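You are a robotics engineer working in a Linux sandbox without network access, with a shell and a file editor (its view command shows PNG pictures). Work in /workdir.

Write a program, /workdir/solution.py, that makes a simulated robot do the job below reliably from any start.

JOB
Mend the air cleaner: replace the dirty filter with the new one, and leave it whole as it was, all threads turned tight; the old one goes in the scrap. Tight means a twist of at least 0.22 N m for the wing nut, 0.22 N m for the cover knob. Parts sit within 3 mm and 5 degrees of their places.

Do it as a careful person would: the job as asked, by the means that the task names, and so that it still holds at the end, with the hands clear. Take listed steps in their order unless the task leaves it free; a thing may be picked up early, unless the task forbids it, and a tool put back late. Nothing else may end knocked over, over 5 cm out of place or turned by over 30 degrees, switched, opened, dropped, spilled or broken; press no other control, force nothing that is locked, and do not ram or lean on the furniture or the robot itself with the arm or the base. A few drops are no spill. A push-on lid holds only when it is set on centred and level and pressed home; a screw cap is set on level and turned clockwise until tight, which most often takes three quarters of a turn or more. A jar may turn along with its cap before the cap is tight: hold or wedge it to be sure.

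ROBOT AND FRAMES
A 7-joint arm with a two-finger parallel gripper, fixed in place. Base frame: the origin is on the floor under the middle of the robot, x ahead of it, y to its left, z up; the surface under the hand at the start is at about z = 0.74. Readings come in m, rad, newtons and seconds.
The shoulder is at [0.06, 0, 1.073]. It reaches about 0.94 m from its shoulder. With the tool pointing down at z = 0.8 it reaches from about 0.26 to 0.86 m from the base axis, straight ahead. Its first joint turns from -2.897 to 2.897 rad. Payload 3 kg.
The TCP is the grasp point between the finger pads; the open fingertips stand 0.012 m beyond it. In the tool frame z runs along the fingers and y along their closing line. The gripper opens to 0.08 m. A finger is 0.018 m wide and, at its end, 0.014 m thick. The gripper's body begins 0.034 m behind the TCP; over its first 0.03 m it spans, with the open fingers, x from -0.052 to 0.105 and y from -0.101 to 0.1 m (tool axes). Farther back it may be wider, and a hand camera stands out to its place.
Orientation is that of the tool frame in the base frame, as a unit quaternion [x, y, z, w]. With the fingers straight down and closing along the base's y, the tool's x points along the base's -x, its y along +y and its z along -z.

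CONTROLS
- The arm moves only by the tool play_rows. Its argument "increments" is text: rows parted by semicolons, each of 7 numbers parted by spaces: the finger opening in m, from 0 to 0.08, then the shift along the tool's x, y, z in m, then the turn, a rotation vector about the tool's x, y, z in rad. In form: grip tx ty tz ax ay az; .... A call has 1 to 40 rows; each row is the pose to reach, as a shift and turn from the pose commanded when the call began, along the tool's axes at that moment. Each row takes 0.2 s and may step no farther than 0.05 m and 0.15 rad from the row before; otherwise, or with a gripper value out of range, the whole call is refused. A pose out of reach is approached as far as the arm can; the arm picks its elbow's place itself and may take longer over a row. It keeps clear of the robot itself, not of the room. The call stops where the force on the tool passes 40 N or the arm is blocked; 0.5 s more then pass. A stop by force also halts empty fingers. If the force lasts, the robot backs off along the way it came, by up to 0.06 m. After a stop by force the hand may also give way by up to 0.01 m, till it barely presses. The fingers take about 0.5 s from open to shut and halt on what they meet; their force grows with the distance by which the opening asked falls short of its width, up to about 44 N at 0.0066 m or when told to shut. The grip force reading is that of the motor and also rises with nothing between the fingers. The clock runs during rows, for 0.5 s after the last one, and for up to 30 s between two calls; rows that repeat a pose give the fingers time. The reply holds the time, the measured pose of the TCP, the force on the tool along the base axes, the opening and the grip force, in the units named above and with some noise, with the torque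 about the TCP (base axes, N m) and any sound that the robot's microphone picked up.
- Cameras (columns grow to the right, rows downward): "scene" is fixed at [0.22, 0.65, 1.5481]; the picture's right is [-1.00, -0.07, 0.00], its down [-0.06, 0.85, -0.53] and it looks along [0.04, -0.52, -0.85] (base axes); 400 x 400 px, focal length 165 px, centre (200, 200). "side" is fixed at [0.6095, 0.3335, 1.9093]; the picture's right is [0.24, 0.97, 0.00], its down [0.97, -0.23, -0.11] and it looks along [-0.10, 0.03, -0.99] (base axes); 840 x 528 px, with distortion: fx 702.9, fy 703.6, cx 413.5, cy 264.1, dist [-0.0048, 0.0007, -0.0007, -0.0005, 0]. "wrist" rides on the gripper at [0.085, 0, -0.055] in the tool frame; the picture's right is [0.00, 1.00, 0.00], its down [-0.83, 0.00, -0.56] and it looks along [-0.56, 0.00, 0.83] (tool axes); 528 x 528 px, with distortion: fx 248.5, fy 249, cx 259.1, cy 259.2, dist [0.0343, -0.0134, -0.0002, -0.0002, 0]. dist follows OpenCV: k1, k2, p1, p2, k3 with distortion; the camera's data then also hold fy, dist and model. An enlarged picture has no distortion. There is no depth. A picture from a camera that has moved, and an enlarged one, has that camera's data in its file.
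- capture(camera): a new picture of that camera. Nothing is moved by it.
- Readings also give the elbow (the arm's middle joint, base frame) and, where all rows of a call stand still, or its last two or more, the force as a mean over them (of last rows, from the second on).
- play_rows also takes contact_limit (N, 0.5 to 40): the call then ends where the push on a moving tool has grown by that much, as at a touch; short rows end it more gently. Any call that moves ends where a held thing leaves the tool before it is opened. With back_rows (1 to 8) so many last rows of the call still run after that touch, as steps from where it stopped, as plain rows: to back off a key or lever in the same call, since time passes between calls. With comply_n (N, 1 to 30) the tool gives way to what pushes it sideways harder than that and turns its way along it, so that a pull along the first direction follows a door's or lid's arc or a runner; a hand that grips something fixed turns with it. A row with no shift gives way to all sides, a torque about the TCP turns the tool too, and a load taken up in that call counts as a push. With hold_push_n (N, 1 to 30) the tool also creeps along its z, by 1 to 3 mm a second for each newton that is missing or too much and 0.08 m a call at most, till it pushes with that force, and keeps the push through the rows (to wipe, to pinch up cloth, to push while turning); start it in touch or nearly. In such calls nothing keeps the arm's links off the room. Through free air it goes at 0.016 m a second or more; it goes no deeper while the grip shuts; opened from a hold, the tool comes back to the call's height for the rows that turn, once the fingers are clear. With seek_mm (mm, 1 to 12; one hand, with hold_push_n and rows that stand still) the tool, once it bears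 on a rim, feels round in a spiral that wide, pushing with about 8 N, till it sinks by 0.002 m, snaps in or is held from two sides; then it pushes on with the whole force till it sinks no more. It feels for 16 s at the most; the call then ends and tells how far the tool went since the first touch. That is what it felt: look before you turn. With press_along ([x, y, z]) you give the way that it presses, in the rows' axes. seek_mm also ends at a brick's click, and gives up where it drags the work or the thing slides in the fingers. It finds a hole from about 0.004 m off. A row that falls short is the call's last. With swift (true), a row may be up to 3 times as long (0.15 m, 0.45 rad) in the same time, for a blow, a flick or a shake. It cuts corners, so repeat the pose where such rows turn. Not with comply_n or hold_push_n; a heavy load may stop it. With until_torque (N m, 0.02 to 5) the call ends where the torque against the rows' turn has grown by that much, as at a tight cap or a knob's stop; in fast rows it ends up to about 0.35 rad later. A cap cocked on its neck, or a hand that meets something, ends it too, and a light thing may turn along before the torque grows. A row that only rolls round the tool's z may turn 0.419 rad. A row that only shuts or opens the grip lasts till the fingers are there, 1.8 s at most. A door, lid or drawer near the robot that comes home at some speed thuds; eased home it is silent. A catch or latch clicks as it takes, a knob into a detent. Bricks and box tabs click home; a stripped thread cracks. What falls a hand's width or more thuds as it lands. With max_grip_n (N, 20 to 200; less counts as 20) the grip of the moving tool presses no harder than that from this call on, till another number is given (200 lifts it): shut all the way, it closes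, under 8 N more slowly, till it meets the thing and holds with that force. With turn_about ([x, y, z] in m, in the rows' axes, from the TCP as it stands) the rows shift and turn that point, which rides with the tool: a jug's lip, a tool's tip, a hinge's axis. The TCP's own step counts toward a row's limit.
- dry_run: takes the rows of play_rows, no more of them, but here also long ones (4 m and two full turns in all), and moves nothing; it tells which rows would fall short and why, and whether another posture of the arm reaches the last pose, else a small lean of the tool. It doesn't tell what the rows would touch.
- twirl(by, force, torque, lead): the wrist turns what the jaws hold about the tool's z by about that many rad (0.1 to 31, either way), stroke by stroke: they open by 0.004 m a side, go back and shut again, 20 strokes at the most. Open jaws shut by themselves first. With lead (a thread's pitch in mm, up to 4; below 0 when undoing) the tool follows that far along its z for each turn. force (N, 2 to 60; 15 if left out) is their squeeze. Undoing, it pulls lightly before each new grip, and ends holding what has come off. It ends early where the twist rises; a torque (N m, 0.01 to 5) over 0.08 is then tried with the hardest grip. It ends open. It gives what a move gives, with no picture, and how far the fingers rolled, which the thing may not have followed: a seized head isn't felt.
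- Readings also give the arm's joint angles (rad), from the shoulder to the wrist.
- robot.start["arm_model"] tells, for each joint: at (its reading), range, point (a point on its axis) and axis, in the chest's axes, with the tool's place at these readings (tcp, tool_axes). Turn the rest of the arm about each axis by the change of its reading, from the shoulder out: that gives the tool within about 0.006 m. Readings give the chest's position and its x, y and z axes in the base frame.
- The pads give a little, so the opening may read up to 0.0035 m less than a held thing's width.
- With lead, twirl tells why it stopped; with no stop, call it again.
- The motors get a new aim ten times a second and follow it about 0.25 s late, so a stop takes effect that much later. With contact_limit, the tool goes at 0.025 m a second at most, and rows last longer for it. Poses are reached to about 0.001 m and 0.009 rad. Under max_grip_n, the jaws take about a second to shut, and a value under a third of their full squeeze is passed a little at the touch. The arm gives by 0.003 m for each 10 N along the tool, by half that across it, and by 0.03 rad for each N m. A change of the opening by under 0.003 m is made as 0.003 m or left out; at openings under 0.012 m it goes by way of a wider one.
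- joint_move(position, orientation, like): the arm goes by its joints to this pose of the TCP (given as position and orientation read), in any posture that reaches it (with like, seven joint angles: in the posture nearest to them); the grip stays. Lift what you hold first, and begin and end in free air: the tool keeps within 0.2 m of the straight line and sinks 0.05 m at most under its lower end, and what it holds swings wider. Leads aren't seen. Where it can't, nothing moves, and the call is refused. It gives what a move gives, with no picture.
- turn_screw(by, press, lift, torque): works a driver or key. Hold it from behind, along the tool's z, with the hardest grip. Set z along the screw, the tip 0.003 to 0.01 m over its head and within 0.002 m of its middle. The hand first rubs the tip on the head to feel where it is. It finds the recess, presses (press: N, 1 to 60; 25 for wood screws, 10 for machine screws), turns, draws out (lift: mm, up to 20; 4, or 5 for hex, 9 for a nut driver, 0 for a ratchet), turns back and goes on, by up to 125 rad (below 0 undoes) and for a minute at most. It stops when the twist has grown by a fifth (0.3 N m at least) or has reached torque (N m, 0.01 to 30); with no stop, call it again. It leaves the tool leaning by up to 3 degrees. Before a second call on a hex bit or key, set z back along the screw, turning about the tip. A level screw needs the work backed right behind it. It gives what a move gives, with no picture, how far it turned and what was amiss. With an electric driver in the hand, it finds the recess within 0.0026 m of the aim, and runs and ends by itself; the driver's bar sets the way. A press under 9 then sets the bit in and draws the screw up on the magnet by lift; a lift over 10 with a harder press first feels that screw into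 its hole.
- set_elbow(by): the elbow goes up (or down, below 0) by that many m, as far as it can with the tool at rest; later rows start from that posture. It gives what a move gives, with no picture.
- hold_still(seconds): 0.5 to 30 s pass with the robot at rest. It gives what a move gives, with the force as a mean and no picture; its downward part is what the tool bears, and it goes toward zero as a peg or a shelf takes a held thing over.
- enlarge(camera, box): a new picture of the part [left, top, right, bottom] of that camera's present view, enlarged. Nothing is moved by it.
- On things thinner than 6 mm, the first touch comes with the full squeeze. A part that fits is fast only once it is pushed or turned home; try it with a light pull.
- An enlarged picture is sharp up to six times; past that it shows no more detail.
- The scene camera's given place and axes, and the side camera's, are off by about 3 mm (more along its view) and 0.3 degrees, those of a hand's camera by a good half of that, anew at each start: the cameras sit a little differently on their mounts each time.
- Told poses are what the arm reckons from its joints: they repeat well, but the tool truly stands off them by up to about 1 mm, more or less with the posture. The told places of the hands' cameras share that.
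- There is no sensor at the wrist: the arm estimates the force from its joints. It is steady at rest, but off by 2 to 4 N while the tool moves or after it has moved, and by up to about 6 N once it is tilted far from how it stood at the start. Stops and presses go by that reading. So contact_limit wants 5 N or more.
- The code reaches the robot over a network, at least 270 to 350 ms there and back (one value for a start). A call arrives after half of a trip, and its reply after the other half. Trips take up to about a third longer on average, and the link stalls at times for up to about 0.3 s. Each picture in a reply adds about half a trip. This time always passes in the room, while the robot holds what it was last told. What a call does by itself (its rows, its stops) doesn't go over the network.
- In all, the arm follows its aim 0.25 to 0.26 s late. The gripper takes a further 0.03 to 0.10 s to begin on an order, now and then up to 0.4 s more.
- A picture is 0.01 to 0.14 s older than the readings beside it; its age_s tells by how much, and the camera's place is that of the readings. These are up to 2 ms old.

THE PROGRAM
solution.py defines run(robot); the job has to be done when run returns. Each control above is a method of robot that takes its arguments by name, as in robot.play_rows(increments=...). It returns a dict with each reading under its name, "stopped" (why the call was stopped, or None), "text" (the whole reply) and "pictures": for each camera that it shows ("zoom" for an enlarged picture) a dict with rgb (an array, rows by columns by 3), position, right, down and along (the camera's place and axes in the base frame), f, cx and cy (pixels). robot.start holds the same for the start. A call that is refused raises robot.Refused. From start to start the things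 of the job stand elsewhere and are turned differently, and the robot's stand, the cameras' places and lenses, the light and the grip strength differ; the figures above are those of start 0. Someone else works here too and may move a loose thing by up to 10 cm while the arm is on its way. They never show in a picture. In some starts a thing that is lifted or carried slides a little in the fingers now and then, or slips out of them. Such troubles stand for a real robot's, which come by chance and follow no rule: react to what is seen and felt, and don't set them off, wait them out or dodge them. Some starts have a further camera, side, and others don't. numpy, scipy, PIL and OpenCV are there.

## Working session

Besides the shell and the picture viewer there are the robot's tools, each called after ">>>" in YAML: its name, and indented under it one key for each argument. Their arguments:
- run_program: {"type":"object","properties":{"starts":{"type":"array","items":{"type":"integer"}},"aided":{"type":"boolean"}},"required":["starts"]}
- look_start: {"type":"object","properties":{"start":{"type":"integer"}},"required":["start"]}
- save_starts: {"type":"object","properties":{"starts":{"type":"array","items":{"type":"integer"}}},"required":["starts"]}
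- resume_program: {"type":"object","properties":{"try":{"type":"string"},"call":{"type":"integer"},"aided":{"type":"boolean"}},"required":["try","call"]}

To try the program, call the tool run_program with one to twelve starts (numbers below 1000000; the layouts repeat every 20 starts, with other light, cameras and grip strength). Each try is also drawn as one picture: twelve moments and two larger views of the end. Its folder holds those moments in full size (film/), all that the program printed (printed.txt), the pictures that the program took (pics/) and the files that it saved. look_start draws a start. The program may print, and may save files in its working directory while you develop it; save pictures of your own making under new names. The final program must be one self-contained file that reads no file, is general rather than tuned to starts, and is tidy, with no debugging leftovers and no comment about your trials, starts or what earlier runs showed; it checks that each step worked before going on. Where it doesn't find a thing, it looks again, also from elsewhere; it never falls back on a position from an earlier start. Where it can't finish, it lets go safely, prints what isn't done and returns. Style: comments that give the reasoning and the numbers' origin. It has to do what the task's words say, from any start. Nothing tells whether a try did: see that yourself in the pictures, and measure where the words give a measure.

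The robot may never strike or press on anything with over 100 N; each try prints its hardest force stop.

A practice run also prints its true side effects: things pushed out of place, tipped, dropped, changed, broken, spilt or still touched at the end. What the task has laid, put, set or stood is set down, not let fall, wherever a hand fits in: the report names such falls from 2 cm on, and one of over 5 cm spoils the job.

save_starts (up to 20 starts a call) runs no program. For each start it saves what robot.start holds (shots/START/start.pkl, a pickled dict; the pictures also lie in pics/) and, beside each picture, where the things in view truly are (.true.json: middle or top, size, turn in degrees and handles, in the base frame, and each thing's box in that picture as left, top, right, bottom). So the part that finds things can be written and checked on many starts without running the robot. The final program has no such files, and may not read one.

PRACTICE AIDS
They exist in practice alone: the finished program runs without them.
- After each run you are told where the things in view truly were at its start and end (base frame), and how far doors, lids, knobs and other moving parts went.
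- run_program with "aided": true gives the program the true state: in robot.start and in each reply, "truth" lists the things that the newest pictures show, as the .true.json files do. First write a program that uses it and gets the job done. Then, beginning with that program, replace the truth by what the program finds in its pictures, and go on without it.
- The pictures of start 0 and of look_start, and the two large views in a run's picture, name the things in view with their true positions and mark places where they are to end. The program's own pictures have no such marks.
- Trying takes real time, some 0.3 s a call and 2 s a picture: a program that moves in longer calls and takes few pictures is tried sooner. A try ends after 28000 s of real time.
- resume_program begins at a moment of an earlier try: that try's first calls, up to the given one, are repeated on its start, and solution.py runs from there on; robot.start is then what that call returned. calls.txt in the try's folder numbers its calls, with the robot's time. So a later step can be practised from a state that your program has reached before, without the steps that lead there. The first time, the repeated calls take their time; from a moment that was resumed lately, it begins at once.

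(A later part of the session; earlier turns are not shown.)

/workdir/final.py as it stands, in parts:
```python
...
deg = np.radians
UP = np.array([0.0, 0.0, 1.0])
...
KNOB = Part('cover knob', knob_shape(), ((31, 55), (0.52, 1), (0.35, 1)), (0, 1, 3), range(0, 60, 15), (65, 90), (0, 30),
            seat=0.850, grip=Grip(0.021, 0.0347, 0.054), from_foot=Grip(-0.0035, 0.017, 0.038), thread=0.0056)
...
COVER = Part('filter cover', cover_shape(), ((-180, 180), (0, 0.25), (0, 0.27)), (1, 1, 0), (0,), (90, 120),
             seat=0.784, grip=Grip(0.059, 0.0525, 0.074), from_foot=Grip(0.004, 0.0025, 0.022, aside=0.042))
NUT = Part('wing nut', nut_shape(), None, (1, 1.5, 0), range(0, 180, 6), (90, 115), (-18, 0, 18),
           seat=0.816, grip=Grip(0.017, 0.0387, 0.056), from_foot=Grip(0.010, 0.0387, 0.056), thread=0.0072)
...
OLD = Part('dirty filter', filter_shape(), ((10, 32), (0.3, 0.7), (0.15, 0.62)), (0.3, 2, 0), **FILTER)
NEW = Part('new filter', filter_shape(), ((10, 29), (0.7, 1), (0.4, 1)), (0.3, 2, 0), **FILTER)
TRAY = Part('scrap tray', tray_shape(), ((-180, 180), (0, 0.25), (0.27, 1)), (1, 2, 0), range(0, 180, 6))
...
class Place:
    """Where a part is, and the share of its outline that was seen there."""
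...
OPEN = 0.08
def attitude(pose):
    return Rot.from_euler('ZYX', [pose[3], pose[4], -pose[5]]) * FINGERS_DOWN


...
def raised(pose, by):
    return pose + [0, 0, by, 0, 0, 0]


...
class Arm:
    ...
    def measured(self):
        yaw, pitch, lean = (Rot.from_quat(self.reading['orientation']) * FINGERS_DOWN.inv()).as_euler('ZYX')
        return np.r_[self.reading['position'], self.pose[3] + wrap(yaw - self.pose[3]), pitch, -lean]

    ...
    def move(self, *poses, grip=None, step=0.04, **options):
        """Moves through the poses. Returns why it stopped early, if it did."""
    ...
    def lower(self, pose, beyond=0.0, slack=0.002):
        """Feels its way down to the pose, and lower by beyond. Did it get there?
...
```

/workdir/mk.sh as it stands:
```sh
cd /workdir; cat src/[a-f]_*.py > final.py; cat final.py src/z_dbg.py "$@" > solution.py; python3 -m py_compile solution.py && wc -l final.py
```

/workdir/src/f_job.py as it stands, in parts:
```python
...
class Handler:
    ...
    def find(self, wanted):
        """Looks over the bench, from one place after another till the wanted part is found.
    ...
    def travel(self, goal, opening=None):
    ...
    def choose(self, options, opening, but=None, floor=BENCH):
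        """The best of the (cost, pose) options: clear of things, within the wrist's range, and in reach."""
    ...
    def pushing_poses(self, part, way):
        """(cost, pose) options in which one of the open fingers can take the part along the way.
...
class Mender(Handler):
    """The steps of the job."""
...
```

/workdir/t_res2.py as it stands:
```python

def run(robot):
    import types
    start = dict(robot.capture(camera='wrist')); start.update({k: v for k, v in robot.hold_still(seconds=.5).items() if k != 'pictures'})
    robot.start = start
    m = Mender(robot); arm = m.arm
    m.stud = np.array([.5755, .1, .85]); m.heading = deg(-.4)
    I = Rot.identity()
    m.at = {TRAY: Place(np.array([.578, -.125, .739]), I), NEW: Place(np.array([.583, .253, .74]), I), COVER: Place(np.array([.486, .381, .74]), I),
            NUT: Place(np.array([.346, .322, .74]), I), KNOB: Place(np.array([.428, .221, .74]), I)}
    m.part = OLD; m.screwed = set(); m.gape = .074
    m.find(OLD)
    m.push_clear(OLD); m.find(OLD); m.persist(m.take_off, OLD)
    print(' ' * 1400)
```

```bash
cd /workdir; sed -n 401,780p src/f_job.py
```

```text
class Mender(Handler):
    """The steps of the job."""

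    def __init__(self, robot):
        super().__init__(robot)
        self.screwed = {KNOB, NUT}      # the parts whose threads are engaged
        self.filter_line = None         # the stud as the tipped hand finds it
        self.wings = 0.0                # the yaw of the nut's wings, in degrees from the heading

    # Finding the cleaner

    def find_cleaner(self):
        """The cleaner is the yellow knob next to the red engine. The pictures at hand are tried first, then the
        hand looks round."""
        home = self.arm.pose
        views = [View(picture) for picture in self.robot.start['pictures'].values()]
        for swing in deg([0, 35, -35, 70, -70, 105, -105]):
            if swing:
                self.stud = None
                pose = np.r_[Rot.from_euler('z', swing).apply(home[:3]), azimuth(home) + swing, 0, 0]
                if self.way_to(pose) is None:
                    continue
                self.travel(pose)
                views = [self.eyes.view()]
            guesses = [(contrast, point, *shroud_bearing(view, point)) for view in views
                       for contrast, point in patches(view, view.coloured(KNOB.colour), 0.87, KNOB.radius)]
            # A whole knob has a contrast of over 0.3, and the shroud's near edge covers over 0.002 m2.
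            guesses = [guess for guess in guesses if guess[0] > 0.18 and guess[3] > 0.001]
            for _, self.stud, self.heading, _ in sorted(guesses, key=lambda guess: -guess[0])[:3]:
                self.heading = azimuth(self.stud) + wrap(self.heading - azimuth(self.stud))
                if self.confirm_cleaner():
                    return
        raise GiveUp('the air cleaner is nowhere to be seen')

    def confirm_cleaner(self):
        """Looks from the first lookout. That depends on the heading, which shows best from there: so twice."""
        for _ in range(2):
            pose = self.lookout(*LOOKOUTS[0])
            if self.way_to(pose) is None:
                return False
            self.travel(pose, OPEN)
            knob = self.eyes.look(KNOB, Place(self.on_stud(KNOB.seat), Rot.identity()), reach=0.025)
            if knob is None or abs(knob.foot[2] - KNOB.seat) > 0.01:
                return False
            self.stud = knob.foot
            self.heading += wrap(shroud_bearing(self.eyes.view(), self.stud)[0] - self.heading)
        self.at = {part: Place(self.on_stud(part.seat), Rot.identity()) for part in (OLD, NUT, COVER, KNOB)}
        self.at[TRAY] = Place(self.point(0, TRAY_LEFT, BENCH), Rot.from_euler('z', self.heading))
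        return True

    def measure_stud(self):
        """The stud is needed to half a millimetre, so the camera is calibrated on the knob from four sides."""
        sights = []
        for turn, height in ((170, 0.045), (170, 0.015), (90, 0.08), (0, 0.015), (0, 0.045), (-80, 0.045)):
            pose = self.knob_pose(height, turn)
            if sights:
                self.arm.go(pose)
            else:
                self.travel(pose, OPEN)
            view = self.eyes.close_view(KNOB, self.at[KNOB].middle(KNOB), 0.008)
            place = self.eyes.fit(view, KNOB, standing(KNOB, self.on_stud(KNOB.seat)), [0.01] * 3 + [0.005, 0.005, 0.1], 0.012)
            if place.score > SEEN:
                sights.append((view.axes, view.eye, place.foot))
        if len(sights) < 4:
            raise Trouble('it cannot be seen well enough')
        self.stud = self.eyes.calibrate(sights)
        for part in (OLD, NUT, COVER, KNOB):
            self.at[part].foot = self.on_stud(part.seat)

    # Threads

    def is_fast(self):
        """A light pull tells whether the thread holds the gripped part."""
        start = self.arm.pose
        fast = self.arm.feel(raised(start, 0.005))
        if fast:
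            self.arm.move(start)
        return fast

    def is_tight(self, nudge, opening, least):
        """Nudges the screw on till the twist has been over the least twice; the pads creep back in between.

        The arm's reading of the twist has an offset that stays while it turns one way; it shows with the jaws open."""
        arm = self.arm
        grip = arm.grip
        arm.move(grip=opening)
        offset = arm.reading['ft_torque'][2]
        arm.move(grip=grip)
        count = 0
        for _ in range(8):
            nudge()
            count += arm.reading['ft_torque'][2] - offset > least
            if count == 2:
                return True
        return False

    def rise_of(self, part):
        return np.clip(self.at[part].foot[2] - part.seat, 0, part.thread)

    def come_free(self, part, yaw):
        """Notes that the gripped screw has come off its thread."""
        self.screwed.remove(part)
        foot = self.arm.measured()[:3] - UP * part.grip.height
        self.at[part] = Place(foot, Rot.from_euler('z', yaw))
        self.take_hold(part)

    # The knob (1 mm a turn) is gripped and turned. The wrist swings from -80 to 160 degrees.

    def knob_pose(self, rise, turn):
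        return hand_pose(self.on_stud(KNOB.seat + KNOB.grip.height + rise), azimuth(self.stud) + deg(turn))

    def reach_knob(self, turn):
        self.hover(KNOB, self.knob_pose(0, turn), KNOB.grip.gape)
        rise = self.rise_of(KNOB)
        self.close_in(self.knob_pose(rise, turn))
        return rise

    def unscrew_knob(self):
        arm = self.arm
        rise = self.reach_knob(-80)
        for _ in range(20):     # twice what the thread needs
            if not arm.shut_on(KNOB.grip.width):
                raise Trouble('the fingers did not get it')
            self.part = KNOB
            arm.roll(deg(240), 0.0)
            if not self.is_fast():
                return self.come_free(KNOB, 0.0)
            arm.held = None
            arm.roll(self.knob_pose(0, -80)[3] - arm.pose[3], 0.046)
            rise = min(rise + 0.001 * 240 / 360, KNOB.thread)
            arm.go(self.knob_pose(rise, -80))
        raise Trouble('it does not come off')

    def tighten_knob(self):
        """The pads slip on the knob at 0.45 N m or more, so it cannot be overdone; 0.35 leaves a margin both ways."""
        arm = self.arm
        rise = self.reach_knob(160)
        for _ in range(18):
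            rise -= 0.001 * 200 / 360
            arm.go(self.knob_pose(max(rise, 0), 160))
            stopped = arm.roll(deg(-200), 0.0, until_torque=0.5, max_grip_n=200)
            if (stopped or rise < -0.0015) and self.is_tight(lambda: arm.roll(deg(-7), 0.0), 0.046, 0.35):
                return
            arm.roll(self.knob_pose(0, 160)[3] - arm.pose[3], 0.046)
        raise Trouble('it does not get tight')

    # The nut (1.25 mm a turn) would snap out of a grip on its wing tips. It is pushed round
    # instead, with the fingers 0.028 m apart: then they bear on the wings' sides, and the wings
    # lead the hand by 41 degrees. The hand leans away from the shroud as it turns.

    def nut_pose(self, rise, turn):
        lean = deg(8) * np.clip(1.41 * np.sin(deg(turn)), -1, 1)
        return hand_pose(self.on_stud(NUT.seat + 0.014 + rise), self.heading + deg(turn), lean=lean, depth=0.006)

    def nut_turn(self):
        return np.degrees(self.arm.pose[3] - self.heading)

    def nut_swing(self, rise, turn, **options):
        now = self.nut_turn()
        turns = np.linspace(now, turn, 2 + int(abs(turn - now) / (16 if options.get('swift') else 8)))
        return self.arm.move(self.arm.pose, *[self.nut_pose(rise, angle) for angle in turns[1:]], **options)

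    def nut_stroke(self, rise, way, **options):
        """Swings back with open fingers, closes in 21 degrees behind the wings and pushes them about half a turn."""
        end = 150 if way > 0 else -50
        start = self.wings - way * 62
        start += 180 * np.round((end - way * 180 - start) / 180 + way * 0.35)
        if self.nut_swing(rise, start, grip=NUT.grip.gape, swift=True):
            raise Trouble('the hand is blocked')
        stopped = self.nut_swing(rise, end, grip=0.028, **options)
        self.note_wings(way, start + way * 62)
        return stopped

    def note_wings(self, way, before):
        self.wings = before + way * max(0, way * (self.nut_turn() - before) + 41)

    def reach_nut(self):
        place = self.hover(NUT, self.nut_pose(0.005, 0), NUT.grip.gape)
        self.wings = np.degrees(place.yaw - self.heading)
        rise = self.rise_of(NUT)
        self.close_in(self.nut_pose(rise, 0))
        return rise

    def unscrew_nut(self):
        arm = self.arm
        rise = self.reach_nut()
        for _ in range(24):     # twice what the thread needs
            rise += 0.00125 / 2
            height = min(rise, NUT.thread)
            if self.nut_stroke(height, 1):
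                raise Trouble('it is stuck')
            if rise > NUT.thread + 0.0007:
                self.nut_swing(height, wrap(self.wings, 180), grip=NUT.grip.gape)
                yaw = arm.pose[3]
                arm.go(hand_pose(self.on_stud(NUT.seat + NUT.grip.height + height), yaw))
                self.part = NUT
                if arm.shut_on(NUT.grip.width, 25) and not self.is_fast():
                    return self.come_free(NUT, yaw)
                arm.release(NUT.grip.gape)
        raise Trouble('it does not come off')

    def tighten_nut(self):
        """The twist grows by 0.02 N m a degree once the nut is down; twice the twist asked for leaves a margin."""
        rise = self.reach_nut()
        for _ in range(20):
            rise = max(rise - 0.00125 / 2, 0)
            if self.nut_stroke(rise, -1, until_torque=0.5):
                before = self.nut_turn() - 41 + wrap(self.wings - self.nut_turn() + 41, 180)
                if self.is_tight(lambda: self.nut_swing(rise, self.nut_turn() - 7), NUT.grip.gape, 0.45):
                    return
                self.note_wings(-1, before)
        raise Trouble('it does not get tight')

    # Putting on

    def thread_on(self, yaw):
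        """Lowers the held part over the stud, down to its seat or to the start of its thread."""
        arm, part = self.arm, self.part
        line = self.filter_line if part is NEW and self.filter_line is not None else self.stud[:2]
        over, home = np.r_[line, STUD_TOP + SAG], np.r_[line, part.seat + part.thread]
        self.travel(self.holding_pose(over, yaw))
        if not self.check_hold() or not self.is_held_straight():
            raise Trouble('it has shifted in the fingers')
        arm.go(self.holding_pose(np.r_[line, STUD_TOP + 0.004], yaw))
        goal = self.holding_pose(home, yaw)
        for _ in range(3):
            if arm.lower(goal, beyond=0.004):
                return
            # It bears on the stud's tip or a shoulder: feel round for the hole.
            arm.move(arm.pose, arm.pose, arm.pose, hold_push_n=8, seek_mm=4,
                     press_along=attitude(arm.pose).inv().apply(-UP).tolist())
            arm.pose = arm.measured()
            goal[:2] = arm.pose[:2]
        raise Trouble('it does not go down the stud')

    def start_thread(self, swing):
        """Turns the held screw about its own axis till a pull shows that the thread has caught."""
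        arm = self.arm
        for _ in range(3):
            arm.move(raised(arm.pose, -0.001))
            foot, pitch = to_base(arm.pose, self.carried.foot), arm.pose[4]
            poses = [self.holding_pose(foot, arm.pose[3] - turn, pitch) for turn in np.linspace(0, swing, 1 + int(swing / 0.13))]
            arm.move(*poses)
            if self.is_fast():
                self.screwed.add(self.part)
                return
            arm.move(*poses[::-1])
        raise Trouble('its thread does not catch')

    # The steps

    def is_in_tray(self, part):
        tray = self.at[TRAY]
        inside = tray.turn.inv().apply(self.at[part].middle(part) - tray.foot)
        return np.all(np.abs(inside[:2]) < (0.055, 0.07))

    def is_put_away(self, part):
        """Does the part lie on the tray's floor if it is the dirty filter, and else on the bench?"""
        place = self.at[part]
        return place.points(part)[:, 2].min() < TRAY_FLOOR + 0.008 and self.is_in_tray(part) == (part is OLD)

    def take_off(self, part):
        """Takes a part off the cleaner, and sets it on the bench or, if it is the dirty filter, in the tray."""
        if part is OLD:
            self.find(TRAY)
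        if self.is_put_away(part):
            return
        if part in self.screwed:
            self.unscrew_knob() if part is KNOB else self.unscrew_nut()
        else:
            seated = self.is_seated(part)
            self.pick(part)
            if part is OLD and seated and self.filter_line is None:
                # The arm's errors differ with its posture, so the new filter goes where the old one was held.
                self.filter_line = to_base(self.arm.measured(), self.carried.foot)[:2]
            if part is OLD and seated:
                # It is carried over open bench: what falls beside the intake pipe is hard to get at.
                aside = self.holding_pose(self.point(-0.11, 0, 0.81), *self.arm.pose[3:5])
                if self.way_to(aside):
                    self.travel(aside)
        if part is OLD:
            self.set_down(np.r_[self.at[TRAY].foot[:2], TRAY_FLOOR])
        else:
            self.park()
        if not self.is_put_away(part):
            raise Trouble('it did not stay where it was set')

    def is_seated(self, part):
        """A filter or cover that rides on the dish's rim or the stud is over 0.006 m too high."""
        place, slack = self.at[part], 0.0025 if part.thread else 0.004
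        return apart(place.foot, self.stud) < 0.003 and abs(place.foot[2] - part.seat) < slack and place.tilt < deg(4)

    def put_on(self, part):
        """Puts a part on the cleaner, and turns it tight if it has a thread."""
        if not self.is_on_stud(part):
            self.find(part)
        if part not in self.screwed and (part.thread or not self.is_seated(part)):
            self.fetch(part)
            yaw, swing = {KNOB: (azimuth(self.stud) + deg(160), deg(240)), NUT: (self.heading + deg(45), deg(80))}.get(
                part, (self.work_yaw(part), 0))
            self.thread_on(yaw)
            if part.thread:
                self.start_thread(swing)
            self.let_go()
        if part in self.screwed:
            self.tighten_knob() if part is KNOB else self.tighten_nut()
            self.arm.release(self.gape)
            self.arm.go(raised(self.arm.pose, HOVER))
            self.at[part] = self.eyes.look(part, Place(self.on_stud(part.seat), Rot.identity())) or self.at[part]
            if not self.is_seated(part):
                self.take_off(part)
        if not self.is_seated(part):
            raise Trouble('it does not sit on its seat')

    def check_scrap(self, part):
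        self.find(part)
        self.take_off(part)

    def free_hand(self):
        """Sets down what the hand holds, unless it is on its thread, and opens the fingers."""
        if self.arm.held and self.part not in self.screwed:
            if self.way_to(self.lookout(*LOOKOUTS[0])) is None:
                self.unwind()
            self.check_hold()
            self.park()
        else:
            self.arm.release(self.gape)

    def persist(self, step, part):
        """Tries a step till it works. After a trouble, the hand is freed and the part is looked for anew."""
        for attempt in range(TRIES):
            try:
                if attempt:
                    self.free_hand()
                    self.find(part)
                    if not self.is_on_stud(part):
                        self.screwed.discard(part)
                return step(part)
            except Trouble as trouble:
                print('%s: %s' % (part.name, trouble))
        raise GiveUp('the %s gave trouble again and again' % part.name)

    def withdraw(self):
        """Lets go and rises. A part that cannot be carried off is lowered till it rests on something."""
        arm = self.arm
        with suppress(Trouble):
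            self.free_hand()
        with suppress(Trouble):
            if arm.held:
                arm.feel(raised(arm.pose, BENCH - arm.pose[2]))
                arm.release(self.gape)
        with suppress(Trouble):
            arm.go(raised(arm.pose, max(0, ENGINE_TOP + 0.08 - arm.pose[2])))

    def mend(self):
        steps = [('take off the %s', self.take_off, part) for part in (KNOB, COVER, NUT)]
        steps += [('scrap the %s', self.take_off, OLD)]
        steps += [('put on the %s', self.put_on, part) for part in (NEW, NUT, COVER, KNOB)]
        steps += [('see that the %s is in the scrap', self.check_scrap, OLD)]
        try:
            self.find_cleaner()
            self.persist(self.find, NEW)
            self.persist(lambda part: self.measure_stud(), KNOB)
            while steps:
                self.persist(*steps[0][1:])
                steps.pop(0)
            print('The air cleaner is mended.')
        except (GiveUp, Trouble) as reason:
            print('Stopped, as %s. Still to do: %s.' % (reason, ', '.join(text % part.name for text, _, part in steps)))
        self.withdraw()


def run(robot):
    Mender(robot).mend()
```

```bash
cd /workdir; sh mk.sh t_res2.py; ls runs | tail -8; sed -n 225,245p runs/038_start62/calls.txt | cut -c1-160
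```

```text
1543 final.py
034_start61
034_start62
034_start63
034_start67
035_start62
036_start62
037_start62
038_start62
225 493.9 s play_rows
226 494.2 s capture
227 495.1 s enlarge
228 495.7 s enlarge
229 496.4 s enlarge
230 498.6 s enlarge
231 500.1 s play_rows
232 501.1 s play_rows
233 502.1 s joint_move
234 502.5 s dry_run
235 502.8 s dry_run
236 505.0 s play_rows
237 505.4 s capture
238 506.2 s enlarge
239 506.9 s enlarge
240 508.8 s dry_run
241 509.1 s dry_run
242 514.3 s play_rows
243 516.9 s play_rows
244 518.4 s play_rows
245 524.9 s play_rows
```

>>> resume_program:
  try: "038_start62"
  call: 236
  aided: true

```text
start 62: the program ran to its end; ended at 659 s after 103 calls; force stops 0; side effects: none; picture: runs/039_start62/film.png
truly, at the start (base frame, m): filter middle [0.583, 0.253, 0.756], turned -9.0 degrees; filter cover middle [0.575, 0.1, 0.817], turned -90.0 degrees; cover knob middle [0.575, 0.1, 0.862], turned -90.0 degrees; scrap top [0.575, -0.125, 0.744], turned -90.0 degrees
truly, at the end (base frame, m): filter middle [0.583, 0.253, 0.756], turned -9.0 degrees; filter cover middle [0.486, 0.381, 0.773], turned -90.0 degrees; wing nut middle [0.346, 0.322, 0.749], turned -94.0 degrees; cover knob middle [0.428, 0.221, 0.752], turned 155.0 degrees; dirty filter middle [0.577, -0.127, 0.76], turned -160.0 degrees; scrap top [0.575, -0.125, 0.744], turned -90.0 degrees; scrap tray middle [0.575, -0.125, 0.755], turned -90.0 degrees
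lt 0 yaw 0
INHAND [ 9.6 -0.8 28.3] [-20.4  -0. ]
CHOSE [ 0.578 -0.127  0.774] [ 30. -20.   0.] room 0.019
    652.5 [ 0.5779 -0.127   0.7939] [ 29.6 -20.4   0. ]  -> [0.5782, -0.1265, 0.7938] F [0.0, 0.0, -0.1] Tz 0.03 g 0.0545 37.8 q [  -4   67   16 -104]  
FIT 23 dirty filter 7 score 0.64 [ 0.58   -0.1268  0.7633] tilt 0.2 ERR [ 1.9 -0.8 -0.7] truetilt 1 yaw 0
INHAND [ 9.1 -1.  28.7] [-20.2   0.2]
    655.5 [ 0.5773 -0.1271  0.7622] [ 29.6 -20.4   0. ] {'contact_limit': 5} -> [0.5775, -0.1271, 0.7737] F [-2.1, 2.0, 1.5] Tz -0.17 g 0.0545 38.0 q [  -3   72   16 -108] stopped in row 7: the force on the tool changed by as much as was asked; the commanded pose now lies on the ro 
    656.8 [ 0.5776 -0.127   0.7737] [ 29.6 -20.5  -0. ]  -> [0.5775, -0.1271, 0.7737] F [-1.6, 1.7, 0.1] Tz -0.15 g 0.0644 0.1 q [  -3   72   16 -108]  
    658.0 [ 0.5639 -0.1348  0.8159] [ 29.6 -20.5  -0. ]  -> [0.5639, -0.1341, 0.8158] F [-1.1, 0.4, 0.9] Tz -0.03 g 0.0644 0.0 q [  -7   65   18 -102]  
FIT 24 dirty filter 1 score 0.74 [ 0.5796 -0.127   0.7423] tilt 0.7 ERR [ 2.8  0.1 -1.7] truetilt 0 yaw 0
```

```bash
cd /workdir; grep -v '^DRY\|^NOREACH' runs/039_start62/printed.txt | cut -c1-220 | head -120
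```

```text
STEP find dirty filter 506.9
    507.9 [0.3459 0.1021 1.0508] [-0.5 -0.   0.1]  -> [0.3454, 0.1016, 1.0507] F [-0.9, 0.9, -0.5] Tz -0.13 g 0.08 0.0 q [16 12 65  9]  
    509.0 [0.3459 0.1021 1.08  ] [-0.5 -0.   0.1]  -> [0.3458, 0.1016, 1.0801] F [-0.1, 0.7, -0.2] Tz 0.03 g 0.08 0.1 q [15 12 70  9]  
UNWOUND 510.0 [ 0.    -0.    -0.     0.001 -0.     0.002] [0.052, -0.838, 0.258, 2.752, 0.202, 1.216, 0.164]
    512.9 [0.3455 0.1016 1.02  ] [-0.4  0.   0. ]  -> [0.3456, 0.1022, 1.0206] F [-0.8, 1.5, 0.4] Tz 0.0 g 0.08 0.0 q [17 13 59  9]  
FIT 2 dirty filter 1 score 0.00 [0.5602 0.0894 0.7822] tilt 1.7 ERR [-25.4  66.2  42.2] truetilt 0 yaw 0
FIT 3 dirty filter 2 score 0.20 [0.6744 0.1551 0.7398] tilt 8.2 ERR [ 89.7 134.   -0.4] truetilt 0 yaw 0
FIT 3 dirty filter 24 score 0.26 [0.6609 0.1729 0.7674] tilt 87.8 ERR [ 73.2 134.   12. ] truetilt 0 yaw 0
FIT 3 dirty filter 518 score 0.27 [0.6327 0.148  0.7773] tilt 35.1 ERR [ 54.8 120.5  34.4] truetilt 0 yaw 0
FIT 4 dirty filter 2 score 0.72 [0.5894 0.0221 0.7374] tilt 0.5 ERR [ 3.5 -1.  -2.6] truetilt 0 yaw 0
STEP push_clear dirty filter 512.9
CHOSE [0.546 0.002 0.777] [115.   0.   0.] room 0.017
    524.0 [0.546  0.002  0.8117] [114.6   0.    0. ]  -> [0.5466, 0.0024, 0.8115] F [-0.6, 1.3, 1.3] Tz 0.1 g 0.08 0.0 q [  -4    4   22 -117]  
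    526.7 [0.546  0.002  0.7767] [114.6   0.    0. ] {'contact_limit': 5} -> [0.5456, 0.0024, 0.7842] F [-1.8, 2.2, 2.4] Tz -0.05 g 0.08 0.0 q [  -3    4   18 -117] stopped in row 9: the force on the tool changed by as m
    528.0 [0.546  0.002  0.7767] [114.6   0.    0. ] {'contact_limit': 5} -> [0.5458, 0.0024, 0.7843] F [0.2, 2.0, 1.6] Tz -0.17 g 0.08 0.0 q [  -3    4   18 -117] stopped in row 2: the force on the tool changed by as mu
    534.4 [0.4361 0.002  0.7843] [114.6  -0.    0. ] {'contact_limit': 20} -> [0.4356, 0.0018, 0.7842] F [0.3, 1.0, 0.4] Tz 0.01 g 0.08 0.1 q [  -2    4    8 -117]  
    535.5 [0.4361 0.002  0.8193] [114.6  -0.    0. ]  -> [0.4353, 0.0018, 0.8196] F [-2.0, 1.7, -0.9] Tz -0.06 g 0.08 0.0 q [  -3    2   14 -115]  
STEP find dirty filter 535.5
    536.5 [0.4361 0.002  0.8493] [114.6  -0.    0. ]  -> [0.4354, 0.0018, 0.8496] F [-1.1, 0.7, -1.9] Tz -0.12 g 0.08 0.0 q [  -3    0   20 -114]  
    538.6 [0.4361 0.002  1.08  ] [114.6  -0.    0. ]  -> [0.4351, 0.0011, 1.0797] F [-0.3, 0.6, 0.3] Tz -0.08 g 0.08 0.1 q [  -3   -2   63 -112]  
UNWOUND 542.5 [-0.    -0.     0.     0.001 -0.004  0.002] [0.04, -0.845, 0.267, 2.752, 0.209, 1.22, 0.155]
    545.4 [0.3455 0.1016 1.02  ] [-0.4  0.   0. ]  -> [0.3452, 0.1019, 1.02] F [0.3, 1.0, 0.5] Tz 0.0 g 0.08 0.1 q [17 14 59  9]  
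FIT 6 dirty filter 1 score 0.73 [0.5894 0.0217 0.7373] tilt 0.6 ERR [ 3.5 -1.4 -2.7] truetilt 0 yaw 0
STEP take_off dirty filter 545.4
STEP find scrap tray 545.4
    547.9 [0.3455 0.1017 1.05  ] [-0.4  0.1 -0. ]  -> [0.346, 0.1016, 1.0493] F [-0.6, -0.4, -1.9] Tz -0.05 g 0.08 0.0 q [16 13 65  9]  
    548.9 [0.3455 0.1017 1.08  ] [-0.4  0.1 -0. ]  -> [0.3452, 0.1016, 1.0803] F [-1.0, 1.7, -1.5] Tz -0.1 g 0.08 0.0 q [15 12 70  9]  
UNWOUND 550.0 [-0.    -0.    -0.     0.001  0.006 -0.002] [0.047, -0.836, 0.26, 2.749, 0.208, 1.223, 0.157]
    552.9 [0.3455 0.1016 1.02  ] [-0.4  0.   0. ]  -> [0.3461, 0.1018, 1.0202] F [-1.1, 1.8, 0.3] Tz -0.09 g 0.08 0.2 q [17 14 59  9]  
FIT 8 dirty filter 1 score 0.73 [0.5897 0.0212 0.7368] tilt 0.5 ERR [ 3.8 -1.8 -3.2] truetilt 0 yaw 0
FIT 9 scrap tray 30 score 0.78 [ 0.5782 -0.1266  0.737 ] tilt 0.7 ERR [ 3.1 -1.8 -3. ] truetilt 0 yaw 0
STEP push_clear dirty filter 552.9
CHOSE [0.546 0.001 0.776] [115.   0.   0.] room 0.018
    561.9 [0.5463 0.0011 0.811 ] [114.6   0.    0. ]  -> [0.5478, 0.0001, 0.8132] F [-0.2, 1.5, -0.2] Tz -0.15 g 0.08 0.1 q [  -4    3   22 -117]  
    564.5 [0.5463 0.0011 0.776 ] [114.6   0.   -0. ] {'contact_limit': 5} -> [0.5478, 0.001, 0.7845] F [-3.5, 1.8, 1.8] Tz -0.13 g 0.08 0.0 q [  -3    4   18 -118] stopped in row 9: the force on the tool changed by as mu
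    565.9 [0.5463 0.0011 0.776 ] [114.6   0.    0. ] {'contact_limit': 5} -> [0.5473, 0.0007, 0.7845] F [-1.7, 2.0, 0.8] Tz -0.01 g 0.08 0.1 q [  -3    4   18 -118] stopped in row 3: the force on the tool changed by as m
    572.3 [0.4364 0.001  0.7845] [114.6  -0.    0. ] {'contact_limit': 20} -> [0.4372, 0.0011, 0.7841] F [-0.4, 0.7, -1.9] Tz 0.07 g 0.08 0.2 q [  -1    3    7 -117]  
    573.4 [0.4364 0.001  0.8195] [114.6  -0.    0. ]  -> [0.4361, 0.0014, 0.8195] F [0.4, -0.3, -0.1] Tz -0.05 g 0.08 0.1 q [  -3    1   14 -116]  
dirty filter: no pose of the hand reaches it
    574.4 [0.4364 0.001  0.8195] [114.6  -0.    0. ]  -> [0.4364, 0.0013, 0.8191] F [0.2, 0.0, 0.0] Tz -0.06 g 0.0739 0.1 q [  -3    2   14 -116]  
STEP find dirty filter 574.4
    575.5 [0.4364 0.001  0.8495] [114.6  -0.    0. ]  -> [0.4364, 0.0013, 0.8487] F [-1.3, 0.6, 0.6] Tz -0.08 g 0.0739 0.0 q [  -3    0   19 -115]  
    577.5 [0.4364 0.001  1.08  ] [114.6  -0.    0. ]  -> [0.436, 0.0013, 1.0794] F [-1.3, 1.3, -1.8] Tz -0.15 g 0.0739 0.2 q [  -5   -3   63 -112]  
UNWOUND 581.3 [ 0.     0.001  0.    -0.001 -0.004 -0.   ] [0.042, -0.843, 0.267, 2.752, 0.211, 1.218, 0.157]
    584.4 [0.3455 0.1016 1.02  ] [-0.4  0.   0. ]  -> [0.3454, 0.1008, 1.0196] F [-0.4, 1.0, 0.2] Tz -0.11 g 0.08 0.2 q [17 14 59  9]  
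FIT 11 dirty filter 1 score 0.76 [0.586  0.0211 0.7368] tilt 0.3 ERR [ 4.  -2.  -3.2] truetilt 0 yaw 0
STEP take_off dirty filter 584.4
STEP find scrap tray 584.4
    587.0 [0.3455 0.1013 1.0498] [-0.4  0.1  0. ]  -> [0.3447, 0.1008, 1.0499] F [-1.6, 0.2, -1.2] Tz -0.09 g 0.08 0.1 q [16 13 65  9]  
    588.1 [0.3455 0.1013 1.08  ] [-0.4  0.1  0. ]  -> [0.3451, 0.1008, 1.0802] F [-0.6, -0.7, -0.7] Tz -0.2 g 0.08 0.0 q [15 12 70  9]  
UNWOUND 589.1 [-0.    -0.     0.     0.001  0.004  0.   ] [0.047, -0.836, 0.262, 2.749, 0.206, 1.222, 0.161]
    592.0 [0.3455 0.1016 1.02  ] [-0.4  0.   0. ]  -> [0.3457, 0.1017, 1.0201] F [0.3, 3.2, 0.5] Tz -0.19 g 0.08 0.0 q [17 13 59  9]  
FIT 13 dirty filter 1 score 0.75 [0.5859 0.0211 0.7367] tilt 0.4 ERR [ 4.  -2.  -3.3] truetilt 0 yaw 0
FIT 14 scrap tray 30 score 0.72 [ 0.5804 -0.1275  0.7354] tilt 0.8 ERR [ 5.6 -2.6 -4.6] truetilt 0 yaw -0
STEP push_clear dirty filter 592.0
CHOSE [0.542 0.001 0.776] [115.   0.   0.] room 0.019
    601.3 [0.5424 0.001  0.8109] [114.6   0.    0. ]  -> [0.5428, 0.0007, 0.8108] F [0.1, 1.5, 1.5] Tz -0.09 g 0.08 0.0 q [  -4    4   21 -117]  
    603.9 [0.5424 0.001  0.7759] [114.6   0.    0. ] {'contact_limit': 5} -> [0.5434, 0.0012, 0.7843] F [-1.0, -0.2, 0.9] Tz -0.1 g 0.08 0.1 q [  -3    4   18 -118] stopped in row 9: the force on the tool changed by as m
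    605.2 [0.5424 0.001  0.7759] [114.6   0.    0. ] {'contact_limit': 5} -> [0.5434, 0.0015, 0.7843] F [-0.9, 1.3, 0.7] Tz -0.13 g 0.08 0.1 q [  -3    4   18 -118] stopped in row 3: the force on the tool changed by as m
    611.7 [0.4325 0.0009 0.7843] [114.6   0.    0. ] {'contact_limit': 20} -> [0.4333, 0.0009, 0.7843] F [-1.1, 0.5, 0.5] Tz -0.06 g 0.08 0.1 q [  -2    3    7 -117]  
    612.8 [0.4325 0.0009 0.8193] [114.6   0.    0. ]  -> [0.4325, 0.0014, 0.8187] F [-0.7, 0.3, -1.8] Tz -0.08 g 0.08 0.0 q [  -3    1   14 -115]  
dirty filter: no pose of the hand reaches it
    614.0 [0.4325 0.0009 0.8193] [114.6   0.    0. ]  -> [0.4323, 0.0015, 0.8191] F [-1.5, 0.8, -1.7] Tz -0.06 g 0.0739 0.0 q [  -3    1   14 -115]  
STEP find dirty filter 614.0
    615.1 [0.4324 0.0009 0.8493] [114.6   0.    0. ]  -> [0.4329, 0.0013, 0.849] F [0.1, 0.5, -0.8] Tz -0.06 g 0.0739 0.1 q [  -4    0   19 -114]  
    617.1 [0.4324 0.0009 1.08  ] [114.6   0.    0. ]  -> [0.4321, 0.0013, 1.0802] F [-0.6, 1.3, -0.6] Tz -0.02 g 0.0739 0.0 q [  -4   -2   63 -112]  
UNWOUND 621.0 [-0.001  0.     0.    -0.001 -0.002 -0.   ] [0.04, -0.843, 0.269, 2.752, 0.213, 1.22, 0.155]
    624.1 [0.3455 0.1016 1.02  ] [-0.4  0.   0. ]  -> [0.3459, 0.1017, 1.0202] F [-0.2, -0.1, 0.3] Tz 0.04 g 0.08 0.0 q [17 14 59  9]  
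FIT 16 scrap tray 30 score 0.77 [ 0.58   -0.1276  0.7356] tilt 0.7 ERR [ 4.9 -2.8 -4.4] truetilt 0 yaw 1
FIT 17 dirty filter 1 score 0.77 [0.5832 0.0208 0.7364] tilt 0.4 ERR [ 4.3 -2.3 -3.6] truetilt 0 yaw 0
STEP take_off dirty filter 624.1
STEP find scrap tray 624.1
    627.4 [0.3456 0.1016 1.0501] [-0.4 -0.  -0. ]  -> [0.3457, 0.1015, 1.0492] F [-1.5, 0.9, -0.6] Tz -0.13 g 0.08 0.0 q [16 13 65  9]  
    628.5 [0.3456 0.1016 1.08  ] [-0.4 -0.  -0. ]  -> [0.3456, 0.1015, 1.0795] F [-1.2, 0.7, 0.2] Tz 0.07 g 0.08 0.0 q [15 12 70  9]  
UNWOUND 629.5 [ 0.    -0.    -0.    -0.001 -0.002 -0.   ] [0.045, -0.84, 0.262, 2.752, 0.208, 1.218, 0.157]
    632.5 [0.3455 0.1016 1.02  ] [-0.4  0.   0. ]  -> [0.3454, 0.102, 1.0205] F [-1.0, -0.4, 1.0] Tz -0.07 g 0.08 0.1 q [17 14 59  9]  
FIT 19 dirty filter 1 score 0.76 [0.5829 0.0209 0.7366] tilt 0.4 ERR [ 4.  -2.2 -3.4] truetilt 0 yaw 0
FIT 20 scrap tray 30 score 0.78 [ 0.5791 -0.1273  0.7361] tilt 0.6 ERR [ 4.  -2.4 -3.9] truetilt 0 yaw 0
CHOSE [0.582 0.019 0.767] [ 60. -20.   0.] room -0.000
    639.9 [0.5744 0.006  0.8096] [ 59.6 -20.    0. ]  -> [0.5737, 0.0061, 0.8094] F [-2.5, 0.2, 0.7] Tz -0.1 g 0.0641 0.1 q [  -1   56   21 -110]  
FIT 21 dirty filter 1 score 0.72 [0.581  0.0231 0.7388] tilt 0.9 ERR [ 2.1  0.3 -1.2] truetilt 0 yaw 0
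    641.6 [0.5741 0.0117 0.8024] [ 59.6 -20.    0. ]  -> [0.5736, 0.0119, 0.8012] F [-1.7, 0.5, 0.2] Tz -0.13 g 0.0641 0.2 q [  -1   57   20 -111]  
    644.2 [0.5802 0.022  0.7695] [ 59.6 -20.    0. ] {'contact_limit': 5} -> [0.5797, 0.0221, 0.7695] F [-2.3, 0.8, 3.0] Tz -0.04 g 0.0641 0.1 q [   3   61   17 -114]  
    645.5 [0.5802 0.022  0.7695] [ 59.6 -20.    0. ] {'max_grip_n': 200} -> [0.5798, 0.0222, 0.7697] F [-2.2, 0.8, 3.0] Tz -0.06 g 0.0545 38.2 q [   3   61   17 -114]  
FIT 22 dirty filter 7 score 0.62 [0.5811 0.0219 0.7394] tilt 0.8 ERR [ 2.2  0.1 -0.6] truetilt 0 yaw 0
INHAND [ 9.6 -0.8 28.3] [-20.4  -0. ]
CHOSE [ 0.578 -0.127  0.774] [ 30. -20.   0.] room 0.019
    652.5 [ 0.5779 -0.127   0.7939] [ 29.6 -20.4   0. ]  -> [0.5782, -0.1265, 0.7938] F [0.0, 0.0, -0.1] Tz 0.03 g 0.0545 37.8 q [  -4   67   16 -104]  
FIT 23 dirty filter 7 score 0.64 [ 0.58   -0.1268  0.7633] tilt 0.2 ERR [ 1.9 -0.8 -0.7] truetilt 1 yaw 0
INHAND [ 9.1 -1.  28.7] [-20.2   0.2]
    655.5 [ 0.5773 -0.1271  0.7622] [ 29.6 -20.4   0. ] {'contact_limit': 5} -> [0.5775, -0.1271, 0.7737] F [-2.1, 2.0, 1.5] Tz -0.17 g 0.0545 38.0 q [  -3   72   16 -108] stopped in row 7: the force on the tool changed 
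    656.8 [ 0.5776 -0.127   0.7737] [ 29.6 -20.5  -0. ]  -> [0.5775, -0.1271, 0.7737] F [-1.6, 1.7, 0.1] Tz -0.15 g 0.0644 0.1 q [  -3   72   16 -108]  
    658.0 [ 0.5639 -0.1348  0.8159] [ 29.6 -20.5  -0. ]  -> [0.5639, -0.1341, 0.8158] F [-1.1, 0.4, 0.9] Tz -0.03 g 0.0644 0.0 q [  -7   65   18 -102]  
FIT 24 dirty filter 1 score 0.74 [ 0.5796 -0.127   0.7423] tilt 0.7 ERR [ 2.8  0.1 -1.7] truetilt 0 yaw 0
                                                                                                                                                                                                                            
```

```bash
cd /workdir; cp -r src old/src_039; cat > t_res3.py <<'EOF'

def run(robot):
    start = dict(robot.capture(camera='wrist')); start.update({k: v for k, v in robot.hold_still(seconds=.5).items() if k != 'pictures'})
    robot.start = start
    m = Mender(robot); arm = m.arm
    m.stud = np.array([.5755, .1, .85]); m.heading = deg(-.4)
    I = Rot.identity()
    m.at = {TRAY: Place(np.array([.578, -.125, .739]), I), NEW: Place(np.array([.583, .253, .74]), I), COVER: Place(np.array([.486, .381, .74]), I),
            NUT: Place(np.array([.346, .322, .74]), I), KNOB: Place(np.array([.428, .221, .74]), I)}
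    m.part = OLD; m.screwed = set(); m.gape = .074
    m.find(OLD)
    for force in (5, 10):
        way = np.array([-.11, 0, 0])
        pose = m.choose(m.pushing_poses(OLD, way), OPEN, but=OLD)
        m.travel(raised(pose, 0.035), OPEN)
        arm.lower(pose)
        arm.move(arm.pose, arm.pose, arm.pose, arm.pose + np.r_[way * .5, 0, 0, 0], step=0.004, hold_push_n=force, press_along=attitude(arm.pose).inv().apply(-UP).tolist())
        arm.pose = arm.measured()
        arm.move(raised(arm.pose, 0.035))
        m.find(OLD)
    print(' ' * 1400)
EOF
sh mk.sh t_res3.py
```

```text
1543 final.py
```

>>> resume_program:
  try: "038_start62"
  call: 236
  aided: true

```text
start 62: the program ran to its end; ended at 570 s after 43 calls; force stops 1, the hardest at 40 N; side effects: none; picture: runs/040_start62/film.png
truly, at the start (base frame, m): filter middle [0.583, 0.253, 0.756], turned -9.0 degrees; filter cover middle [0.575, 0.1, 0.817], turned -90.0 degrees; cover knob middle [0.575, 0.1, 0.862], turned -90.0 degrees; scrap top [0.575, -0.125, 0.744], turned -90.0 degrees
truly, at the end (base frame, m): filter middle [0.583, 0.253, 0.756], turned -9.0 degrees; filter cover middle [0.486, 0.381, 0.773], turned -90.0 degrees; wing nut middle [0.346, 0.322, 0.749], turned -94.0 degrees; cover knob middle [0.428, 0.221, 0.752], turned 155.0 degrees; dirty filter middle [0.542, 0.023, 0.756], turned -130.0 degrees; scrap top [0.575, -0.125, 0.744], turned -90.0 degrees; scrap tray middle [0.575, -0.125, 0.755], turned -90.0 degrees
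09 g 0.08 0.1 q [  0   0  14 -92]  
    557.6 [0.4878 0.017  0.755 ] [94.6  0.   0. ] {'hold_push_n': 10} -> [0.5307, 0.0164, 0.7525] F [-0.3, 0.7, 0.7] Tz 0.09 g 0.08 0.1 q [  0  -1  13 -92] stopped in row 9: the force on the tool passed its limit at 40 N (the readings are from after the stop); the c 
    558.9 [0.5307 0.0164 0.7875] [94.6  0.   0. ]  -> [0.5313, 0.017, 0.7873] F [-0.5, 3.0, -0.4] Tz -0.11 g 0.08 0.1 q [  0  -1  17 -92]  
STEP find dirty filter 558.9
    559.9 [0.5307 0.0164 0.8175] [94.6  0.   0. ]  -> [0.5317, 0.017, 0.8173] F [-1.6, 0.3, -2.0] Tz -0.07 g 0.08 0.1 q [  1  -1  21 -92]  
    562.2 [0.5307 0.0164 1.08  ] [94.6  0.   0. ]  -> [0.5311, 0.0167, 1.0799] F [2.0, 0.5, -0.8] Tz -0.07 g 0.08 0.1 q [  1   0  61 -93]  
UNWOUND 565.6 [-0.    -0.     0.001 -0.001 -0.     0.004] [0.04, -0.841, 0.269, 2.751, 0.209, 1.222, 0.159]
    568.6 [0.3455 0.1016 1.02  ] [-0.4  0.   0. ]  -> [0.345, 0.1014, 1.0197] F [-2.4, 0.3, -0.4] Tz 0.03 g 0.08 0.0 q [17 14 59  9]  
FIT 10 dirty filter 1 score 0.79 [0.5467 0.0208 0.7354] tilt 0.5 ERR [ 4.8 -2.2 -4.6] truetilt 0 yaw 0
```

```bash
cd /workdir; grep -v '^DRY\|^NOREACH' runs/040_start62/printed.txt | cut -c1-220 | head -50
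```

```text
STEP find dirty filter 506.9
    507.9 [0.3459 0.1021 1.0508] [-0.5 -0.   0.1]  -> [0.3457, 0.1016, 1.0502] F [-1.0, 0.4, -0.5] Tz -0.12 g 0.08 0.0 q [16 12 65  9]  
    509.0 [0.3459 0.1021 1.08  ] [-0.5 -0.   0.1]  -> [0.3465, 0.1015, 1.08] F [0.2, 1.1, -0.5] Tz -0.02 g 0.08 0.1 q [15 12 70  9]  
UNWOUND 510.0 [ 0.    -0.     0.    -0.001 -0.     0.002] [0.051, -0.838, 0.257, 2.751, 0.201, 1.218, 0.162]
    512.9 [0.3455 0.1016 1.02  ] [-0.4  0.   0. ]  -> [0.345, 0.1022, 1.02] F [-0.8, 2.3, 0.3] Tz 0.02 g 0.08 0.1 q [17 13 59  9]  
FIT 2 dirty filter 1 score 0.00 [0.5599 0.0887 0.782 ] tilt 3.1 ERR [-26.2  64.8  42. ] truetilt 0 yaw 0
FIT 3 dirty filter 2 score 0.19 [0.6514 0.1515 0.7721] tilt 178.9 ERR [ 65.5 128.2   0.1] truetilt 0 yaw 0
FIT 3 dirty filter 24 score 0.26 [0.6607 0.1729 0.7674] tilt 87.7 ERR [ 72.9 134.   12. ] truetilt 0 yaw 0
FIT 3 dirty filter 518 score 0.28 [0.6034 0.1435 0.7801] tilt 40.7 ERR [ 27.8 120.6  36.2] truetilt 0 yaw 0
FIT 4 dirty filter 2 score 0.72 [0.5892 0.0221 0.7376] tilt 0.6 ERR [ 3.3 -0.9 -2.4] truetilt 0 yaw 0
CHOSE [0.546 0.002 0.777] [115.   0.   0.] room 0.017
    524.2 [0.5458 0.0021 0.8119] [114.6   0.    0. ]  -> [0.5455, 0.0033, 0.8117] F [0.5, 0.2, -0.3] Tz -0.12 g 0.08 0.1 q [  -4    4   21 -117]  
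    526.9 [0.5458 0.0021 0.7769] [114.6   0.    0. ] {'contact_limit': 5} -> [0.5459, 0.0032, 0.7843] F [-1.4, 2.3, 1.5] Tz -0.04 g 0.08 0.2 q [  -3    4   18 -118] stopped in row 9: the force on the tool changed by as m
    528.2 [0.5458 0.0021 0.7769] [114.6   0.    0. ] {'contact_limit': 5} -> [0.5464, 0.0027, 0.7843] F [-0.7, 2.1, 0.5] Tz -0.06 g 0.08 0.0 q [  -3    4   18 -118] stopped in row 2: the force on the tool changed by as m
    532.4 [0.4908 0.0022 0.7843] [114.6  -0.    0. ] {'hold_push_n': 5} -> [0.4914, 0.0028, 0.7841] F [0.9, 1.3, 6.0] Tz -0.1 g 0.08 0.0 q [  -2    4   12 -118]  
    533.5 [0.4914 0.0028 0.8191] [114.6  -0.    0.7]  -> [0.4902, 0.0026, 0.8171] F [-0.1, 1.3, -0.7] Tz 0.0 g 0.08 0.1 q [  -3    3   18 -116]  
STEP find dirty filter 533.5
    534.5 [0.4911 0.0026 0.8491] [114.6  -0.    0.7]  -> [0.4906, 0.0028, 0.847] F [0.3, 1.1, -0.5] Tz 0.0 g 0.08 0.1 q [  -4    1   22 -115]  
    536.5 [0.4911 0.0026 1.08  ] [114.6  -0.    0.7]  -> [0.4935, 0.0031, 1.0787] F [-0.9, 1.5, -1.8] Tz -0.09 g 0.08 0.0 q [  -4   -1   61 -113]  
UNWOUND 540.4 [-0.    -0.001  0.    -0.001 -0.004 -0.002] [0.042, -0.843, 0.265, 2.754, 0.211, 1.216, 0.154]
    543.3 [0.3455 0.1016 1.02  ] [-0.4  0.   0. ]  -> [0.3455, 0.1016, 1.0198] F [-0.1, 1.5, 1.9] Tz -0.15 g 0.08 0.0 q [17 14 60  9]  
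FIT 6 dirty filter 1 score 0.28 [0.5687 0.0153 0.7374] tilt 3.6 ERR [26.7 -7.6 -2.6] truetilt 0 yaw 0
FIT 7 dirty filter 1 score 0.00 [0.5599 0.0893 0.7828] tilt 2.0 ERR [17.4 66.2 42.8] truetilt 0 yaw 0
FIT 8 dirty filter 2 score 0.79 [0.5474 0.0209 0.736 ] tilt 0.6 ERR [ 4.6 -2.1 -4. ] truetilt 0 yaw 0
CHOSE [0.543 0.017 0.755] [95.  0.  0.] room 0.010
    552.5 [0.5428 0.017  0.79  ] [94.6  0.   0. ]  -> [0.5429, 0.0176, 0.7901] F [-1.2, 1.2, -0.3] Tz -0.12 g 0.08 0.0 q [  0   0  19 -93]  
    555.2 [0.5428 0.017  0.755 ] [94.6  0.   0. ] {'contact_limit': 5} -> [0.5427, 0.0173, 0.7552] F [-0.1, 2.6, 0.3] Tz 0.09 g 0.08 0.1 q [  0   0  14 -92]  
    557.6 [0.4878 0.017  0.755 ] [94.6  0.   0. ] {'hold_push_n': 10} -> [0.5307, 0.0164, 0.7525] F [-0.3, 0.7, 0.7] Tz 0.09 g 0.08 0.1 q [  0  -1  13 -92] stopped in row 9: the force on the tool passed its limit at 40 N
    558.9 [0.5307 0.0164 0.7875] [94.6  0.   0. ]  -> [0.5313, 0.017, 0.7873] F [-0.5, 3.0, -0.4] Tz -0.11 g 0.08 0.1 q [  0  -1  17 -92]  
STEP find dirty filter 558.9
    559.9 [0.5307 0.0164 0.8175] [94.6  0.   0. ]  -> [0.5317, 0.017, 0.8173] F [-1.6, 0.3, -2.0] Tz -0.07 g 0.08 0.1 q [  1  -1  21 -92]  
    562.2 [0.5307 0.0164 1.08  ] [94.6  0.   0. ]  -> [0.5311, 0.0167, 1.0799] F [2.0, 0.5, -0.8] Tz -0.07 g 0.08 0.1 q [  1   0  61 -93]  
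UNWOUND 565.6 [-0.    -0.     0.001 -0.001 -0.     0.004] [0.04, -0.841, 0.269, 2.751, 0.209, 1.222, 0.159]
    568.6 [0.3455 0.1016 1.02  ] [-0.4  0.   0. ]  -> [0.345, 0.1014, 1.0197] F [-2.4, 0.3, -0.4] Tz 0.03 g 0.08 0.0 q [17 14 59  9]  
FIT 10 dirty filter 1 score 0.79 [0.5467 0.0208 0.7354] tilt 0.5 ERR [ 4.8 -2.2 -4.6] truetilt 0 yaw 0
                                                                                                                                                                                                                            
```

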